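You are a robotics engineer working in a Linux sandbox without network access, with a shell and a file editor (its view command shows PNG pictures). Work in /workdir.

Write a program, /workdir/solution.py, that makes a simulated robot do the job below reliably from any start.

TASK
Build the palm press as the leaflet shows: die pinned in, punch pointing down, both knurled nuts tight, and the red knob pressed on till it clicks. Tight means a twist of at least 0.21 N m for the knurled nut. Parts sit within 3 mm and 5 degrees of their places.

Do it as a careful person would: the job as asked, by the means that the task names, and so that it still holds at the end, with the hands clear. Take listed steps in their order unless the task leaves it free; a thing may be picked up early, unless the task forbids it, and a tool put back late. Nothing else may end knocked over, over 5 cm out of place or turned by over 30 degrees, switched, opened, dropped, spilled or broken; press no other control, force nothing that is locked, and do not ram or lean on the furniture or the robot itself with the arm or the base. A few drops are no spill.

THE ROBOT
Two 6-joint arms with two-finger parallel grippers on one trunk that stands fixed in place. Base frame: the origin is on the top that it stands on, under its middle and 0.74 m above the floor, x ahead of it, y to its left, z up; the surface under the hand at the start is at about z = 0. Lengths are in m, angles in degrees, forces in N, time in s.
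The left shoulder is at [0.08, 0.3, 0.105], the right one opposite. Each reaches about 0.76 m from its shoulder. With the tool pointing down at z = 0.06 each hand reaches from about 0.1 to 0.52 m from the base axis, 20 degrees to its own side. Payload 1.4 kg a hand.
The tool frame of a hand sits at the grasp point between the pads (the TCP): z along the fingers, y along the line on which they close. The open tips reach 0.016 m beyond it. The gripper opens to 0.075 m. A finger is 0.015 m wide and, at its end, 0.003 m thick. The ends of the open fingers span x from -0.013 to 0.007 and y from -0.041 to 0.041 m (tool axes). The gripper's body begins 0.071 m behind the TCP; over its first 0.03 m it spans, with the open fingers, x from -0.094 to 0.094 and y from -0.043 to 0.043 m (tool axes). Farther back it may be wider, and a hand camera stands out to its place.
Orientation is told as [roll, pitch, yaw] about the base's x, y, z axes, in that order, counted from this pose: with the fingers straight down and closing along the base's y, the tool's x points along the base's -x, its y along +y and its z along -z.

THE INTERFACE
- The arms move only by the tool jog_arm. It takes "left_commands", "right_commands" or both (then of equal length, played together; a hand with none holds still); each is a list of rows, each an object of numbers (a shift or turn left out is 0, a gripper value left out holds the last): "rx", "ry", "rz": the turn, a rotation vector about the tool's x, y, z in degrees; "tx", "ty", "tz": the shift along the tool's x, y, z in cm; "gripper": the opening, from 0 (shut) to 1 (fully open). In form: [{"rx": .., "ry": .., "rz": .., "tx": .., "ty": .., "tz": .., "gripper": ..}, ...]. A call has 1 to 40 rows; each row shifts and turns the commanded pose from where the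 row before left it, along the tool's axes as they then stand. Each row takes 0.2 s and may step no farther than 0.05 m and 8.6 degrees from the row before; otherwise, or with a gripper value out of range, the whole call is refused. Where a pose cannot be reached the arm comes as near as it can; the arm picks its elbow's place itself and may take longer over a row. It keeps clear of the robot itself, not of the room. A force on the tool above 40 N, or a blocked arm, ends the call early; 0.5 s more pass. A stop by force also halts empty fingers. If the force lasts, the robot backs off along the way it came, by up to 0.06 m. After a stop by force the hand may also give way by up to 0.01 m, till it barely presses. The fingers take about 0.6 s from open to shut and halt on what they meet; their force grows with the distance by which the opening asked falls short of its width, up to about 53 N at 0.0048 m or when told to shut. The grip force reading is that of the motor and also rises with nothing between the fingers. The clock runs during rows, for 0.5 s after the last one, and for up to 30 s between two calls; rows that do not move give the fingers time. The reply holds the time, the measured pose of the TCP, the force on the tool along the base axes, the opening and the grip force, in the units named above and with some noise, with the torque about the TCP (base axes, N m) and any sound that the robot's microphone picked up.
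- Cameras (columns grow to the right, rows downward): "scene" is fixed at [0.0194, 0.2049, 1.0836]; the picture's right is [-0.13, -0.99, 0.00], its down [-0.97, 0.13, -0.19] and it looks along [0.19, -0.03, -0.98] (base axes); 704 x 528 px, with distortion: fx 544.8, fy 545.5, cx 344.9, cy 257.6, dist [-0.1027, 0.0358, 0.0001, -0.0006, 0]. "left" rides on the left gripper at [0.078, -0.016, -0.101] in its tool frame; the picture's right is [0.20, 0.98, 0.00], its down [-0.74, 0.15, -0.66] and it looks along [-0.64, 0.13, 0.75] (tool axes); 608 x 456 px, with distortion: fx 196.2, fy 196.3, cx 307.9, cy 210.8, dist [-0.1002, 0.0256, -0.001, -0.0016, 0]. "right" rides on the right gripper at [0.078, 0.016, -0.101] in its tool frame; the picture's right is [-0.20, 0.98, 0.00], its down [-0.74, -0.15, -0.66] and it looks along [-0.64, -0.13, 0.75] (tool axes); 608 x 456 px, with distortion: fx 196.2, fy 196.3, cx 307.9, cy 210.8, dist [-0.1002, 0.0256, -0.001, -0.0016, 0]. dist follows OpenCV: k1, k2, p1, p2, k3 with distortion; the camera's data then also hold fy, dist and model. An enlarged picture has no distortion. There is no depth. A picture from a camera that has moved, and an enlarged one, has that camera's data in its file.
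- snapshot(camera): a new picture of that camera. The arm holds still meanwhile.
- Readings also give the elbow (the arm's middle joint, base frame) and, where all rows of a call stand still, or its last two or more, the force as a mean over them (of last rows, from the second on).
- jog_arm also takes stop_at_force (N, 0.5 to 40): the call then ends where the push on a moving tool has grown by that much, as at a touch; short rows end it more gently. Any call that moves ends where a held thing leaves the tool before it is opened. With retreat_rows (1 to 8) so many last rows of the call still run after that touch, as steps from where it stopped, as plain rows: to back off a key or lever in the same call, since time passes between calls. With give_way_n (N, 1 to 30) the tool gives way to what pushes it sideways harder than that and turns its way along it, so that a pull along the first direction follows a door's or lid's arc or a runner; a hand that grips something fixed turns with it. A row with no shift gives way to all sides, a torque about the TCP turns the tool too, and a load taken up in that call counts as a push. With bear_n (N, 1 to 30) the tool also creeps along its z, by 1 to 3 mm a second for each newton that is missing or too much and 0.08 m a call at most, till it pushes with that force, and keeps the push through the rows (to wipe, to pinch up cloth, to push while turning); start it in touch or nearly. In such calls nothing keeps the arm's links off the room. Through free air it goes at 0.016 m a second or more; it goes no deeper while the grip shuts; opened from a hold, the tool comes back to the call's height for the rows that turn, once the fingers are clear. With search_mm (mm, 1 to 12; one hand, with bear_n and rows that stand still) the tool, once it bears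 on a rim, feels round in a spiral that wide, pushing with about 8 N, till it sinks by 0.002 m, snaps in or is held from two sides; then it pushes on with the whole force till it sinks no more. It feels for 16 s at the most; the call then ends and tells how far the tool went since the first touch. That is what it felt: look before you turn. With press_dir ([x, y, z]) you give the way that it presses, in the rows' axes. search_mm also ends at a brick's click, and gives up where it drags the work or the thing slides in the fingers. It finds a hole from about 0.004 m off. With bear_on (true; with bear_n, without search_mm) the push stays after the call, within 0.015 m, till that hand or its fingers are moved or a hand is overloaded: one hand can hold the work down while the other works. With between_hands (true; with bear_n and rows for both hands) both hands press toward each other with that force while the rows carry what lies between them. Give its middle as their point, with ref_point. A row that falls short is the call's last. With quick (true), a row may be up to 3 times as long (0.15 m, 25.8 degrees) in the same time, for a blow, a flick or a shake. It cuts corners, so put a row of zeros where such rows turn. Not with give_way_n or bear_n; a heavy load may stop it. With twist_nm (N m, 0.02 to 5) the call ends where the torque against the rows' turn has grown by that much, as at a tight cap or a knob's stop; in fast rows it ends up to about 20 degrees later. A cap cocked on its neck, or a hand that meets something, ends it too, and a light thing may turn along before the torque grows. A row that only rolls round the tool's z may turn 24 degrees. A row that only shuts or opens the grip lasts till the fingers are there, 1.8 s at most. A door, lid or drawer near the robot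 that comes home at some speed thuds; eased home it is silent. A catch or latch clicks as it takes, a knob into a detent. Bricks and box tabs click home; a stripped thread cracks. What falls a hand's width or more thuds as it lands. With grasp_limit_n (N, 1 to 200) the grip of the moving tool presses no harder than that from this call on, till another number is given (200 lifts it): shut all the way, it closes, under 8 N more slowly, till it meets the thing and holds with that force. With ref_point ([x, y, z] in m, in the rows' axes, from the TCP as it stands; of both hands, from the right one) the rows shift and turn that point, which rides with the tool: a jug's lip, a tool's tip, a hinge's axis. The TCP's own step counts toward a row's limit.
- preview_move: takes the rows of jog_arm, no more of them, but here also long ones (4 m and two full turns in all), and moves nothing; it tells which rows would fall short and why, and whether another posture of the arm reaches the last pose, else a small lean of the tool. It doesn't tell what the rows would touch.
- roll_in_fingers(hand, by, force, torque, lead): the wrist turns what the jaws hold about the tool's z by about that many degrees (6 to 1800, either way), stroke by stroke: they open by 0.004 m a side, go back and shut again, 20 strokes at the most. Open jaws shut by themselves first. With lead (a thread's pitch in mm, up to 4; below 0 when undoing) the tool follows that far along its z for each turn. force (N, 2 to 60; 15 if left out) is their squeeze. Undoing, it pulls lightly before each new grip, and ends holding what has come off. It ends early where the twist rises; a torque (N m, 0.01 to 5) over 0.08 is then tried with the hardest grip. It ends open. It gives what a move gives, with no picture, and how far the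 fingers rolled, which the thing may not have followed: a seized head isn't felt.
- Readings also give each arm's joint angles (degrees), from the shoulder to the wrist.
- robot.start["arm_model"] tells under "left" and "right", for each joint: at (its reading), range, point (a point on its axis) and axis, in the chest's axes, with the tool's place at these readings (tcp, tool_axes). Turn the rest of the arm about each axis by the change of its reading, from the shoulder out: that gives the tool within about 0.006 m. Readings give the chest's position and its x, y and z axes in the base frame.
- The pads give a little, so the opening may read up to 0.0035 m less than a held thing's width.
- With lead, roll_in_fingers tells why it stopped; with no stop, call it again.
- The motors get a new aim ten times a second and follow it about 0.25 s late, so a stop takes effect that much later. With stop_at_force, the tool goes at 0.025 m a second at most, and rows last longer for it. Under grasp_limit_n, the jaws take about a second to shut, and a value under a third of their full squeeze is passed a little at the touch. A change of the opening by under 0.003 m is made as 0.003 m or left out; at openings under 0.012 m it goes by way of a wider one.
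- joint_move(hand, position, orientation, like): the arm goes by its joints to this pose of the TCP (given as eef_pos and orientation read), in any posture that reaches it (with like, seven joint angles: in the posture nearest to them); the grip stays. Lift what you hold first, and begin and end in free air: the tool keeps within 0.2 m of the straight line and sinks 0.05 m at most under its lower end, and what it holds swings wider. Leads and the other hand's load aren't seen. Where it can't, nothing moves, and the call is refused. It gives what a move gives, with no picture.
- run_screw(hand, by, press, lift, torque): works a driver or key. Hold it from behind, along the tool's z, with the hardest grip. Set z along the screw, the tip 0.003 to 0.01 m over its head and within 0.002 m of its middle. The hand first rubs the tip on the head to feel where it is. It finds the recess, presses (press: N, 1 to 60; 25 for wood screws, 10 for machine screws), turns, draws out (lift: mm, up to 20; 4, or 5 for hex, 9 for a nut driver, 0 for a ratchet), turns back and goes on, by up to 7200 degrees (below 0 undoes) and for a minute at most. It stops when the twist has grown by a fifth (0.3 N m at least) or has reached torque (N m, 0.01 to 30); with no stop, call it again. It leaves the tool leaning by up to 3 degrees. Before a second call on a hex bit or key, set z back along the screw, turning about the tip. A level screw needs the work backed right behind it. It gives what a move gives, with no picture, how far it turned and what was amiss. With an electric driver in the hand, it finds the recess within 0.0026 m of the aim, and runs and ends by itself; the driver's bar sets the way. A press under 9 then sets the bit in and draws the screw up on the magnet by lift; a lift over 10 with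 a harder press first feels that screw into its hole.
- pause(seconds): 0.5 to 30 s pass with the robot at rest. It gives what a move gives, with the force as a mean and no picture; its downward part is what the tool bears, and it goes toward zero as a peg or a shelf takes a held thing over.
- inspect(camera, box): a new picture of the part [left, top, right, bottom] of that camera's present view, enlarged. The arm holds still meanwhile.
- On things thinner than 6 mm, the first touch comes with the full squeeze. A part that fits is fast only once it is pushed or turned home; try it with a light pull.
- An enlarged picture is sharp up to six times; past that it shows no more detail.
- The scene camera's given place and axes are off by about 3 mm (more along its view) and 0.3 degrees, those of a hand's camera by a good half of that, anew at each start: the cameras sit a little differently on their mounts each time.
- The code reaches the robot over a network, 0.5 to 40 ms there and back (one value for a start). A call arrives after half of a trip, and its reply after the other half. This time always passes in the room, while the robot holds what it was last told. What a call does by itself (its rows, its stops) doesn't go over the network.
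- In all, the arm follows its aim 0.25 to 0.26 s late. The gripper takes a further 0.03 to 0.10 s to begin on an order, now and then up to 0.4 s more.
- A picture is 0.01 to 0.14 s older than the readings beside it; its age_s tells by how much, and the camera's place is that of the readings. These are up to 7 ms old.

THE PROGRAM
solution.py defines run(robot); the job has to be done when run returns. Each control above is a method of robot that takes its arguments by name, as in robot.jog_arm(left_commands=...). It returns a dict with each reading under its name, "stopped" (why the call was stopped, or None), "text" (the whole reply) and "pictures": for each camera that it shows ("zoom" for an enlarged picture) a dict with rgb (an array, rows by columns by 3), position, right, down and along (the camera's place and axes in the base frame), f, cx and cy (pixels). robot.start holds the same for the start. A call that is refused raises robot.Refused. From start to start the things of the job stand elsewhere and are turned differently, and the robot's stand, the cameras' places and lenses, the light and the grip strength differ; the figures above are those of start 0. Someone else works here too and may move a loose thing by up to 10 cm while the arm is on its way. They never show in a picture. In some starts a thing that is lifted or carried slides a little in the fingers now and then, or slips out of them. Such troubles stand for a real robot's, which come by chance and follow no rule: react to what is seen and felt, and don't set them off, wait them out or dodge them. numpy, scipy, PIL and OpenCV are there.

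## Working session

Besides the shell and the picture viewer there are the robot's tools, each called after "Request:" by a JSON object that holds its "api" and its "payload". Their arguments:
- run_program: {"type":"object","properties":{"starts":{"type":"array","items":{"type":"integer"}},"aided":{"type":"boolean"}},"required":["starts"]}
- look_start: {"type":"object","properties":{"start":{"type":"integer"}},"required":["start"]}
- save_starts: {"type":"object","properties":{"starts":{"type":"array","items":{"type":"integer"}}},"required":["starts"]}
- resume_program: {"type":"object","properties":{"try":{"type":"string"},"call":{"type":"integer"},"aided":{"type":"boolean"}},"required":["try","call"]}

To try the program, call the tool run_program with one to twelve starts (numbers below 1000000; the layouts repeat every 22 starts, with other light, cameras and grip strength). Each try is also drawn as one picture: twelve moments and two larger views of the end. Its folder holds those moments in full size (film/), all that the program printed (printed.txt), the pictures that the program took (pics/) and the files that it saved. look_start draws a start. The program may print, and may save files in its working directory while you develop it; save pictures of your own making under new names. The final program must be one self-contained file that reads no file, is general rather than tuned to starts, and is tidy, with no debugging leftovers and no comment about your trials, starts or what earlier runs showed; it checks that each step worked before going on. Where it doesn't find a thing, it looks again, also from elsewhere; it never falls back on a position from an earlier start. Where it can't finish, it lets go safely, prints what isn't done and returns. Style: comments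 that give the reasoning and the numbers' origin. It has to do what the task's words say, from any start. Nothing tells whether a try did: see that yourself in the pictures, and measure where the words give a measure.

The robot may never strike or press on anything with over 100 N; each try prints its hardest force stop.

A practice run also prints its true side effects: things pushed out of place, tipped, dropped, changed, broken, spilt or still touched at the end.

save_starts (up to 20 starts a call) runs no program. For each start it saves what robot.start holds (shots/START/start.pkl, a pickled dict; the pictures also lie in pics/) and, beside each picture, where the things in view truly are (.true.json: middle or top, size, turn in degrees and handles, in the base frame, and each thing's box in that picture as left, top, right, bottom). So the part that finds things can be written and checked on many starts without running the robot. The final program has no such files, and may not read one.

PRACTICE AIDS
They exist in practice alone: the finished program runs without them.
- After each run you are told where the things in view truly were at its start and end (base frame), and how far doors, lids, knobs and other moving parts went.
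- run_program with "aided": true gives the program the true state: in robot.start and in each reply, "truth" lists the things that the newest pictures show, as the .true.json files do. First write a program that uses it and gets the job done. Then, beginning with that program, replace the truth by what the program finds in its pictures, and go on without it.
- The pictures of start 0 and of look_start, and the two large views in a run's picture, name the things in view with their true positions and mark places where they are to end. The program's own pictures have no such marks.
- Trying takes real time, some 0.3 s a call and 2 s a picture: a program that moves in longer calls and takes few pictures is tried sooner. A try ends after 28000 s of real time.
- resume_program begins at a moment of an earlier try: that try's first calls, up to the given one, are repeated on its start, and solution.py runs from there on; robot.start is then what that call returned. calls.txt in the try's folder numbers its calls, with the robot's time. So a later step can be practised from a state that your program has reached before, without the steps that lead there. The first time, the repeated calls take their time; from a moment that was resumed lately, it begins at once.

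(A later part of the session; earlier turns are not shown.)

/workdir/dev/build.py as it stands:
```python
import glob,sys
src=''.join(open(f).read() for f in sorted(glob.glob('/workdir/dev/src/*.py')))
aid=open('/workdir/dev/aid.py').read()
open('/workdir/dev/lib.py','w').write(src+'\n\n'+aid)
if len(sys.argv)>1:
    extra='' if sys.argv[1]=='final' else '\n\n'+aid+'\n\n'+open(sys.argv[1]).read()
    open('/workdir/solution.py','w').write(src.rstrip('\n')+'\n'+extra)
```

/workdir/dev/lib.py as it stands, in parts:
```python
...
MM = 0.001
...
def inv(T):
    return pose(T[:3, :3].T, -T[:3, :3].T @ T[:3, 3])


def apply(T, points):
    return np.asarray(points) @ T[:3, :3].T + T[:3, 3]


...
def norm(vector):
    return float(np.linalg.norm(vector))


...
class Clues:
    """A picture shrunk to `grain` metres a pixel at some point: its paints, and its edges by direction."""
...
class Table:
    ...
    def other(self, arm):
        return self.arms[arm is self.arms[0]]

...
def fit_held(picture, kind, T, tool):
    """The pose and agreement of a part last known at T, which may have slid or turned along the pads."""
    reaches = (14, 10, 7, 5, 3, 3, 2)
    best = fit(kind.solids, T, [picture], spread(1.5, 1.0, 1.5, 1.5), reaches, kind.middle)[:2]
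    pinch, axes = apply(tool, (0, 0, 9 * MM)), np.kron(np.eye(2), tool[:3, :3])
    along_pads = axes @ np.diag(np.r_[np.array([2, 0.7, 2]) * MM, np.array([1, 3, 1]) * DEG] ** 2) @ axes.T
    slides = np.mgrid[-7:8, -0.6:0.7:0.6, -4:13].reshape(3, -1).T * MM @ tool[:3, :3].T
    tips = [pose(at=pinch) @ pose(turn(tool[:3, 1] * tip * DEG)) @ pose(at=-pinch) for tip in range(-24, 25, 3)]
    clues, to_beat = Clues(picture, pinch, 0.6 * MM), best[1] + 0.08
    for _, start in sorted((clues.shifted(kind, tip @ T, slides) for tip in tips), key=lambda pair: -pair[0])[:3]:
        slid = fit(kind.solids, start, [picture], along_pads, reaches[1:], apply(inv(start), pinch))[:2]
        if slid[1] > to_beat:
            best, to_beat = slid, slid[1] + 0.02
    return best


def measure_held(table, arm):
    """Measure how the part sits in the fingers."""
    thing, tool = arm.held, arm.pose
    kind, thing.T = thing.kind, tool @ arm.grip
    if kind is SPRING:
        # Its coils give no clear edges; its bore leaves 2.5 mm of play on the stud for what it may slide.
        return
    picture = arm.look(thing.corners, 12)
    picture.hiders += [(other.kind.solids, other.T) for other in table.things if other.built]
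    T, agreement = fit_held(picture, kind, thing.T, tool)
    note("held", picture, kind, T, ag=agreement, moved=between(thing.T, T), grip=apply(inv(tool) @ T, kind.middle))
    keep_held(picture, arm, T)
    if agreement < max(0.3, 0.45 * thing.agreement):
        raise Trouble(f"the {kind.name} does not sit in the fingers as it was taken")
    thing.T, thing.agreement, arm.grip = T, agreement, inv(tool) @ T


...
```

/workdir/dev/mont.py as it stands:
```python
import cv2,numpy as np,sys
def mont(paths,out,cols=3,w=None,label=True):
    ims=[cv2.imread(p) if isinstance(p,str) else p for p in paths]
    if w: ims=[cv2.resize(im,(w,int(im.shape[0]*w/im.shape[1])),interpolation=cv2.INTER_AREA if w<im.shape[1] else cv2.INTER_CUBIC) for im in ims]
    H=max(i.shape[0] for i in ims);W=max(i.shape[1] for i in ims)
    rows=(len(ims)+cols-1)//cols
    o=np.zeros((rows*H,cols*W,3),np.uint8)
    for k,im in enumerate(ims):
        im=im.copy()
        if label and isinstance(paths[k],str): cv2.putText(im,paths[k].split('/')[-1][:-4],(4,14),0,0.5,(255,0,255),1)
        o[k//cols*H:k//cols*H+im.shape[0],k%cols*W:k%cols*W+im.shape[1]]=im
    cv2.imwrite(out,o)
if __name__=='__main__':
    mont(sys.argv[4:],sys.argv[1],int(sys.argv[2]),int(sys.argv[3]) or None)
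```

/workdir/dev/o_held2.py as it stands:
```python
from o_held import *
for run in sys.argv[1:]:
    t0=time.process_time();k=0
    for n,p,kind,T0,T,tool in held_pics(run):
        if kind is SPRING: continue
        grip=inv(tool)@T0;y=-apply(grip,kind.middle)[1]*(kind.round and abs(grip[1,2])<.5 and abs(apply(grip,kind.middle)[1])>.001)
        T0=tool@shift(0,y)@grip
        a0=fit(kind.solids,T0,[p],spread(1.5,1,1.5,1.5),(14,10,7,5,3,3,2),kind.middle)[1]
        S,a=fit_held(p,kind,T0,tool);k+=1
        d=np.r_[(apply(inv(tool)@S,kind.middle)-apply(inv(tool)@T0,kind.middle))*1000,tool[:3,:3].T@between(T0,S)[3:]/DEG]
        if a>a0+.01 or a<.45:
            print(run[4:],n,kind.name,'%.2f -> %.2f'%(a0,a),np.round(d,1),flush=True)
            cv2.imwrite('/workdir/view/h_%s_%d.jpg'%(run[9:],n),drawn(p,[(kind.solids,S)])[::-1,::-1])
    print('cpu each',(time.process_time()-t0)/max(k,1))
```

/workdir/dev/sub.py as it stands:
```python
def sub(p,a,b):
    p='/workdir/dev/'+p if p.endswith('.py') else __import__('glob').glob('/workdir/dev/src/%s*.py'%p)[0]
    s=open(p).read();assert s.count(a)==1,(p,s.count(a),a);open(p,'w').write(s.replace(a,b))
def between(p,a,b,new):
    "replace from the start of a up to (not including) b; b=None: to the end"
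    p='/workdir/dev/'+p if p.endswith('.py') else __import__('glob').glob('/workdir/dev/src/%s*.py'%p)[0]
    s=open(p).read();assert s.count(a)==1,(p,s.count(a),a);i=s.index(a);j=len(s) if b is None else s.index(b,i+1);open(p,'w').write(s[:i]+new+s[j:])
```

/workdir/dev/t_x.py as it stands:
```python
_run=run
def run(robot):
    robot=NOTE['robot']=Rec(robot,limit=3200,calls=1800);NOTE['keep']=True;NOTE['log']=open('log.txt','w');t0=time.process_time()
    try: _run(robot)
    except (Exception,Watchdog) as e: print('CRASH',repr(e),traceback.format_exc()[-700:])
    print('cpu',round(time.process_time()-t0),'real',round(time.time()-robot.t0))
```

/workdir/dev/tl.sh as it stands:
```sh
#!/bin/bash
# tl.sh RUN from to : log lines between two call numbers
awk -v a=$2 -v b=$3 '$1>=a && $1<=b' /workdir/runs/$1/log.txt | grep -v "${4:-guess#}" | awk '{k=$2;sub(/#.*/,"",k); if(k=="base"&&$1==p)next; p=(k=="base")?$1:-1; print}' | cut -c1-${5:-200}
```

```bash
cd /workdir/dev; cat > e9.py <<'E'
from sub import *
sub('70','''    clues, to_beat = Clues(picture, pinch, 0.6 * MM), best[1] + 0.08
''','''    clues, to_beat = Clues(picture, pinch, 0.6 * MM), best[1] + 0.06
''')
sub('70','''        if slid[1] > to_beat:
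            best, to_beat = slid, slid[1] + 0.02
''','''        # A shift along the view only changes the size a little, so it takes more to be believed.
        ray = (pinch - picture.eye) / norm(pinch - picture.eye)
        merit = slid[1] - 0.02 * abs((apply(slid[0] @ inv(T), pinch) - pinch) @ ray) / MM
        if merit > to_beat:
            best, to_beat = slid, merit
''')
E
python3 e9.py; python3 build.py; rm -f /workdir/view/h_*; (python3 o_held2.py 033_start104 033_start106 033_start107 033_start108 030_start70 030_start74 030_start75 030_start76 > /tmp/a.txt &  python3 o_held2.py 033_start109 033_start45 033_start72 033_start73 033_start83 030_start77 030_start79 030_start80 > /tmp/b.txt; wait); cat /tmp/a.txt /tmp/b.txt | grep -v cpu
```

```text
start104 421 spacer 0.57 -> 0.72 [ 0.1 -0.3 -0.2  0.4 -0.4 -0.2]
start104 534 crosshead 0.72 -> 0.91 [-3.   0.5  0.8  0.3  0.1 -0. ]
start104 849 knob 0.81 -> 0.88 [-0.6  0.2 -0.5  0.3 -0.4 -0.1]
start106 668 crosshead 0.71 -> 0.81 [-1.1  0.3  1.3  1.9 -0.2 -1.5]
start106 675 crosshead 0.68 -> 0.85 [ 0.   0.3 -0.3  2.2  0.3 -1.9]
start106 894 knurled nut 0.27 -> 0.76 [-0.7  0.6 -1.6  0.1 -0.1 -0. ]
start106 900 knurled nut 0.13 -> 0.76 [-0.9  0.5 -1.5  0.2 -0.2 -0.1]
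start107 558 crosshead 0.66 -> 0.90 [-3.1  0.1  1.4  0.2  0.1  0.1]
start107 561 crosshead 0.66 -> 0.91 [-4.5 -0.6  3.1  0.2  0.5  0.2]
start107 568 crosshead 0.63 -> 0.89 [-4.  -0.1  2.1 -0.   1.   0.4]
start107 585 crosshead 0.66 -> 0.87 [-3.8 -0.2  1.9 -0.   3.5  0.3]
start107 602 crosshead 0.63 -> 0.89 [-4.2 -0.2  2.4 -0.   4.1  0.4]
start107 620 crosshead 0.55 -> 0.84 [-5.2 -0.3  3.3 -0.   5.4  0.5]
start107 638 crosshead 0.31 -> 0.81 [-6.2 -0.2  3.9 -0.   5.4  0.5]
start107 657 crosshead 0.37 -> 0.77 [-6.9 -0.1 -4.4 -0.1 24.   0.9]
start107 674 crosshead 0.31 -> 0.87 [-8.7 -0.1  7.7 -0.5  8.2  0.8]
start107 1055 knob 0.64 -> 0.78 [-0.4 -0.1  1.  -0.   0.4 -0. ]
start108 179 die pin 0.68 -> 0.80 [-0.4 -0.1  0.9 -0.   1.6 -0.1]
start108 450 ram plate 0.54 -> 0.72 [-0.1  0.  -2.5  0.1  5.6  0. ]
start70 124 die 0.28 -> 0.79 [ 3.8  0.1  4.   0.1 -0.3  0.1]
start70 143 die 0.76 -> 0.86 [-0.3  0.1  0.6 -0.2 -0.2 -0.1]
start70 283 collar 0.65 -> 0.92 [ 0.3  0.  -1.  -0.2  7.7  0.3]
start70 335 collar 0.72 -> 0.81 [-0.1  0.   0.5  0.1 -1.5 -0. ]
start70 678 spacer 0.53 -> 0.65 [-0.8  0.2 -1.4  0.2 -0.3 -0. ]
start70 717 spacer 0.62 -> 0.71 [-0.1 -0.   0.2 -0.1  0.   0. ]
start74 646 knurled nut 0.52 -> 0.74 [-1.4  0.6 -0.7  0.2 -0.3 -0.1]
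start74 928 knob 0.67 -> 0.81 [-0.3 -0.   0.6 -0.1  0.   0. ]
start75 513 spacer 0.46 -> 0.68 [ 0.7  0.2  1.2 -0.2  0.   0.2]
start76 288 collar 0.40 -> 0.62 [-0.6  0.3 -1.1 -0.4  3.4  0.4]
start76 291 collar 0.28 -> 0.63 [ 4.   0.5 -4.6  0.3 -8.6 -0.3]
start109 255 collar 0.61 -> 0.68 [-0.1 -0.   0.2 -0.3  0.1  0.1]
start109 430 spacer 0.52 -> 0.65 [-0.1 -0.3  0.2 -1.5 -0.2  0.5]
start109 436 spacer 0.59 -> 0.67 [-0.2 -0.3  0.2 -1.7 -0.   0.6]
start109 842 push rod 0.58 -> 0.73 [ 2.5 -0.4 -3.6 -0.5  1.2  0.2]
start45 1077 knob 0.75 -> 0.85 [-0.5 -0.1  1.2 -0.1  0.4  0. ]
start45 1081 knob 0.75 -> 0.85 [-0.6 -0.2  1.3 -0.   0.5  0. ]
start72 138 die 0.75 -> 0.82 [-0.1 -0.   0.2 -0.1 -0.1  0.1]
start72 205 die pin 0.41 -> 0.63 [-0.2  0.3  1.  -0.5  7.3  0.3]
start73 146 die 0.69 -> 0.84 [ 0.2  0.2  2.5 -0.2 -3.  -0. ]
start73 511 spacer 0.62 -> 0.70 [-0.1  0.3  0.1  1.5 -0.3 -0.6]
start73 518 spacer 0.57 -> 0.68 [-0.1  0.2  0.2  1.3 -0.9 -0.5]
start73 969 push rod 0.56 -> 0.85 [ 2.7 -0.  -1.4 -0.1  8.8  0.1]
start83 202 collar 0.72 -> 0.82 [-0.2  0.3  0.1 -0.  -0.4  0.1]
start83 253 collar 0.60 -> 0.69 [-0.5 -0.1  0.6  0.1 -0.  -0. ]
start77 299 collar 0.64 -> 0.76 [-0.6 -0.4  0.5  0.3  5.8 -0.4]
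start77 565 crosshead 0.67 -> 0.94 [-4.3 -0.2  0.9  0.2  0.1 -0.1]
start77 568 crosshead 0.66 -> 0.91 [-5.1 -0.6  3.6  0.1  0.4  0.3]
start77 573 crosshead 0.64 -> 0.91 [-4.1 -0.1  1.6 -0.1  1.4  0.4]
start77 585 crosshead 0.29 -> 0.86 [-4.8 -1.   4.  -0.1  5.8  0.2]
start77 602 crosshead 0.25 -> 0.89 [-6.  -0.6  4.5  0.1  6.4  0.4]
start77 975 push rod 0.49 -> 0.75 [ 2.2 -0.6 -0.6 -0.4 17.2  0.2]
start79 241 die pin 0.62 -> 0.82 [-1.3  0.4  0.3 -0.3 -0.   0.3]
start79 289 die pin 0.45 -> 0.45 [-0.2  0.   0.3  0.2  2.6 -0.1]
start79 328 collar 0.54 -> 0.65 [-0.1  0.   0.2 -0.1 -0.   0. ]
start79 386 collar 0.56 -> 0.73 [ 0.   0.3 -1.2 -0.1  1.8  0.1]
start79 579 ram plate 0.74 -> 0.81 [0.1 0.  0.2 0.  1.2 0. ]
start80 655 crosshead 0.69 -> 0.95 [-3.1  0.4  1.1 -0.   0.6  0. ]
```

```bash
cd /workdir/view; python3 ../dev/mont.py a.png 3 450 h_76_288.jpg h_76_291.jpg h_77_975.jpg h_79_289.jpg h_109_842.jpg h_72_205.jpg; cd ../dev; ./tl.sh 030_start76 280 300 | head -20;  ./tl.sh 033_start109 838 860 | head -20
```

```text
281 lying#167 collar merit=0.97 ag=0.59 moved=[ 1.36  1.87 -0.34 -0.46 -0.01  0.02] at=[102.5  199.78   9.58]
283 lying#169 collar merit=0.95 ag=0.61 moved=[-0.06 -0.1   0.56 -0.51 -0.22  0.02] at=[102.4  199.77  10.14]
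287 shut  gap=20.5mm force=54.00 aim=[-0.42 -0.3  -0.94 -0.02 -0.01  0.12] pulled=[-0.1   0.21 -0.62 -0.21 -0.03 -0.04]
288 held#170 collar ag=0.40 moved=[-1.79  3.23 -0.02 -0.47  0.15 -0.  ] grip=[-3.15 -0.64 13.24]
288 slid#171 collar ag=0.57 moved=[-1.52  2.28 -0.99 -7.05 -3.12 -0.05] grip=[-2.73 -0.49 14.28]
289 seating  merit=355.91 release=11.8mm
291 held#172 collar ag=0.28 moved=[-0.2  -0.66 -0.18 -1.26  1.62 -0.  ] grip=[-2.49 -0.9  14.3 ]
291 slid#173 collar ag=0.65 moved=[-4.37 -2.04  0.33  3.9  -7.66  0.25] grip=[1.39 0.03 9.51]
294 base#174 press base ag=0.72 moved=[-0.48 -0.24 -0.6   0.17 -0.02  0.19]
296 lower  aim=128.0mm off=[-0.15  0.22 -0.1  -0.12  0.34  0.1 ] force=[1.8, 2.4, 1.0] push=0.2mm
297 held#177 collar ag=0.67 moved=[-1.38 -0.48  0.38 -0.06  0.07  0.  ] grip=[2.26 0.31 8.34]
297 slid#178 collar ag=0.67 moved=[-1.38 -0.48  0.38 -0.06  0.07  0.  ] grip=[2.26 0.31 8.34]
300 base#179 press base ag=0.78 moved=[ 0.43 -0.01 -0.18 -0.12 -0.02 -0.14]
838 lower  aim=37.8mm off=[-0.57  0.56  2.81 -0.13 -0.14  0.1 ] force=[0.1, -0.8, 2.6] push=6.6mm
841 felt  off=[ 3.32 -5.24 -0.07 -4.77 -4.33 -0.76] text=None
842 held#252 push rod ag=0.58 moved=[0.37 0.36 0.56 0.59 0.03 0.04] grip=[ 5.23  0.02 22.97]
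842 slid#253 push rod ag=0.58 moved=[0.37 0.36 0.56 0.59 0.03 0.04] grip=[ 5.23  0.02 22.97]
843 base#254 press base ag=0.81 moved=[ 0.17  0.05  0.2  -0.02 -0.07  0.05]
852 start  off=[ 0.8  -0.89  0.76 -0.17 -0.18 -0.12]
853 lower  aim=7.3mm off=[ 1.99 -1.74  1.82 -0.43 -0.5   0.17] force=[4.1, -3.1, 2.3] push=1.6mm
854 lower  aim=5.1mm off=[ 1.69 -2.43  1.58 -0.51 -0.3   0.  ] force=[2.1, -2.0, 3.3] push=6.5mm
855 lower  aim=2.7mm off=[ 2.39 -2.17  3.84 -0.82 -0.83  0.13] force=[2.1, -2.5, 4.9] push=6.0mm
858 felt  off=[ 1.98 -4.15  0.76 -2.04 -1.89 -0.1 ] text=None
858 down  by=0.8mm
```

View /workdir/view/a.png

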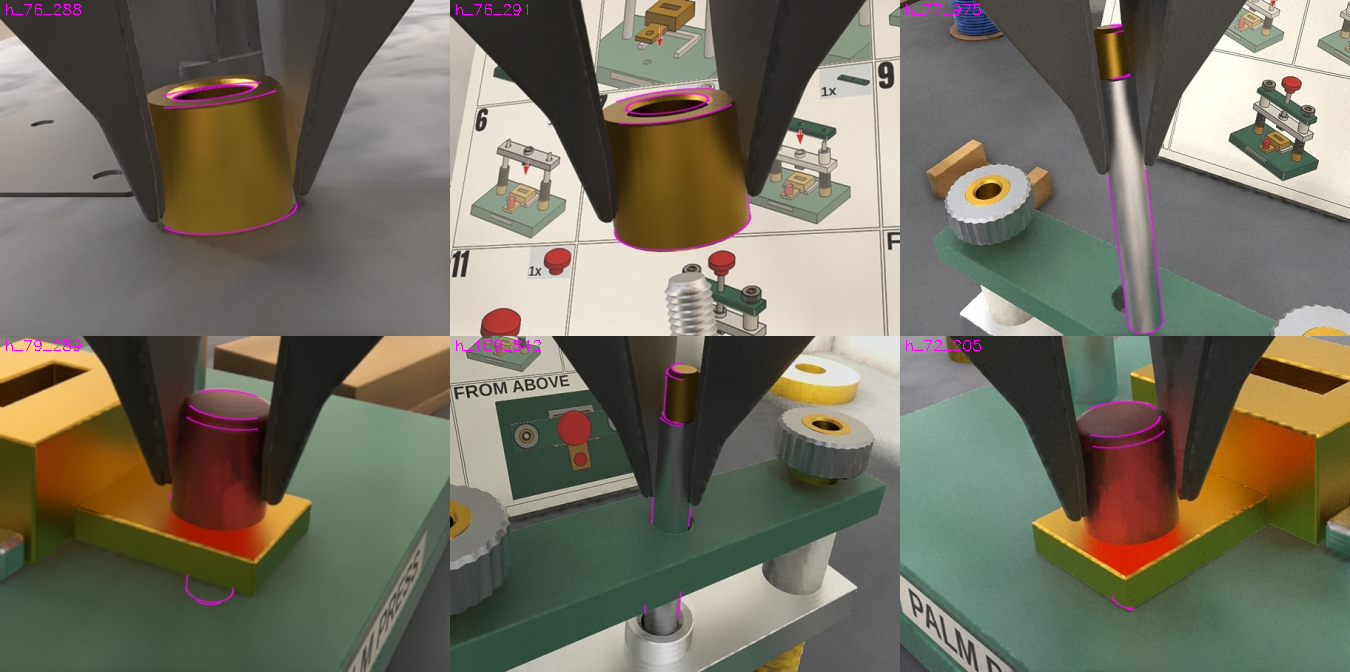

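```bash
cd /workdir/dev; python3 - <<'E'
from sub import *
sub('70','''for other in table.things if other.built]
    T, agreement = fit_held''','''for other in table.things if other.built or other is table.base]
    T, agreement = fit_held''')
E
./tl.sh 033_start72 262 345 "guess#" 170| head -70
```

```text
262 lower  aim=66.7mm off=[ 0.31  0.31  2.22 -0.13 -0.37 -0.01] force=[-0.1, 0.2, 1.1] push=6.9mm
263 lower  aim=53.9mm off=[-0.07 -0.23  0.35 -0.08 -0.27 -0.11] force=[-0.5, 0.9, 1.4] push=7.1mm
264 lower  aim=41.4mm off=[ 0.14  0.42 -1.6   0.33  0.31  0.03] force=[0.5, -0.1, 1.5] push=5.6mm
264 down  by=39.8mm
270 base#115 press base ag=0.79 moved=[-0.14 -0.33  0.46 -0.1   0.   -0.15]
271 after#118 collar ag=0.74 off=[ 0.09 -0.29 -0.21  0.18  0.23  0.  ] shown=0.73
271 state  x=(3,)
271 =====plan collar merit=725.60 at=[ 96.7  103.21   9.96] lean=0 how=('left', 0, 20, -45, 20, -45, 0) release=41.4mm
273 lying#119 collar merit=44.6mm ag=58.2mm moved=[15.85  1.25  0.11  0.   -0.01 -0.  ] at=[112.55 104.46  10.07]
273 TROUBLE  why=the collar is not where it was seen
283 lookout  side=left q=[ 91. -28. 106.  84.  90.  50.] gain=41 of=42 lack=[]
283 =====plan collar merit=94.45 at=[ 39.88 168.72   9.72] lean=0 how=('right', 0, 30, 60, 30, 45, 0) release=35.5mm
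283 =====relay collar merit=127.02 at=[ 39.88 168.72   9.72] lean=0 how=('right', 0, 30, 60, 30, 60, 0) release=0.00
287 lying#125 collar merit=0.97 ag=0.73 moved=[-1.07  2.07  2.52  0.46 -0.62  0.  ] at=[ 38.7  170.71  12.24]
289 lying#127 collar merit=0.98 ag=0.74 moved=[-0.63 -0.05  0.46  0.17 -0.1   0.  ] at=[ 38.06 170.63  12.7 ]
293 shut  gap=20.9mm force=56.50 aim=[-0.04 -0.46 -0.9  -0.2  -0.06  0.19] pulled=[ 0.11  0.39 -1.19  0.26 -0.14 -0.1 ]
294 held#128 collar ag=0.60 moved=[ 0.35  0.22 -0.6  -4.34  0.43 -0.06] grip=[-1.16  0.22 10.96]
295 seating  merit=758.41 release=29.6mm
295 TROUBLE  why=no free way for the right arm
298 seating  merit=758.41 release=29.6mm
300 held#129 collar ag=0.60 moved=[ 0.46  0.44 -0.24 -0.09  0.07 -0.  ] grip=[-1.55  0.02 11.51]
303 base#130 press base ag=0.82 moved=[ 1.14 -0.13 -0.11  0.01  0.11 -0.11]
305 lower  aim=128.0mm off=[-0.63 -0.33  1.48  0.14  0.04  0.05] force=[2.2, 2.5, 2.3] push=-1.8mm
306 held#133 collar ag=0.62 moved=[ 0.25  0.07 -0.06 -0.08 -0.27 -0.  ] grip=[-1.67 -0.11 11.65]
309 base#134 press base ag=0.83 moved=[-0.27 -0.45 -0.38 -0.02 -0.12  0.14]
311 start  off=[ 0.29 -0.08  0.02 -0.   -0.22  0.04]
312 lower  aim=122.5mm off=[ 0.34  0.35 -2.3  -0.26  0.13  0.05] force=[-0.7, -0.4, 2.0] push=4.8mm
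313 lower  aim=118.0mm off=[ 0.36  0.78  0.07 -0.08  0.23 -0.14] force=[3.3, 1.8, 1.3] push=-1.3mm
314 lower  aim=107.0mm off=[ 1.17 -0.06 -1.52 -0.17  0.08 -0.05] force=[1.1, 4.0, 0.4] push=-2.6mm
315 lower  aim=101.5mm off=[-0.41  0.19  0.42 -0.09  0.03  0.15] force=[2.4, 3.5, 1.8] push=-2.2mm
316 lower  aim=97.9mm off=[ 0.93  1.04  1.63  0.55 -0.65 -0.  ] force=[2.8, 3.3, 2.0] push=-0.5mm
317 lower  aim=97.0mm off=[ 1.41  0.39  1.88  0.42 -0.48 -0.05] force=[-1.2, -3.5, -2.1] push=3.7mm
318 lower  aim=97.0mm off=[ 0.22  1.34 -0.04  0.12 -0.2   0.1 ] force=[-2.8, -2.6, -3.1] push=3.6mm
319 lower  aim=82.0mm off=[ 1.72  1.7   2.    0.12 -0.2   0.  ] force=[0.9, -0.3, 2.4] push=7.6mm
320 lower  aim=69.0mm off=[ 2.47  1.53 12.55  1.44 -1.3  -0.15] force=[1.0, 1.8, 6.0] push=14.7mm
320 TROUBLE  why=the collar is held up 82 mm over its place
323 seating  merit=728.96 release=41.4mm
327 lower  aim=5.5mm off=[-0.64  1.18  0.06  0.15  0.31 -0.28] force=[-0.1, -1.0, 1.6] push=4.5mm
328 lower  aim=2.6mm off=[-0.3   0.25 -0.77 -0.04  0.03 -0.3 ] force=[0.5, -0.7, 1.7] push=3.7mm
329 lower  aim=-1.2mm off=[ 0.03 -0.3  -0.32 -0.05  0.03 -0.2 ] force=[0.2, 0.3, 0.9] push=3.9mm
330 lower  aim=-4.5mm off=[ 0.26 -0.63  2.41 -0.15 -0.11 -0.01] force=[-0.7, 0.2, 4.3] push=6.6mm
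333 =====plan collar merit=710.51 at=[ 320.24 -400.61   12.01] lean=0 how=('right', 0, 20, -15, 20, 45, 0) release=41.4mm
335 lying#137 collar merit=0.98 ag=0.73 moved=[-1.66 -1.83 -1.49 -0.77 -0.25 -0.03] at=[ 318.54 -402.31   10.52]
337 lying#139 collar merit=0.98 ag=0.73 moved=[-0.14 -0.42  0.17 -0.1  -0.08  0.  ] at=[ 318.38 -402.71   10.68]
341 shut  gap=20.7mm force=56.00 aim=[ 0.24  0.06 -0.41 -0.04  0.03  0.02] pulled=[-0.19  0.4  -0.5   0.08 -0.02  0.23]
342 held#140 collar ag=0.69 moved=[ 0.8   0.28  0.15 -0.59  0.05 -0.01] grip=[-0.74  0.08 10.24]
343 seating  merit=729.30 release=41.4mm
345 held#141 collar ag=0.68 moved=[ 0.13  0.14 -0.11  0.03  0.03  0.  ] grip=[-0.88  0.08 10.41]
```

```bash
cd /workdir/dev; python3 build.py t_x.py; cp -r src src_035
```

```text
(no output)
```

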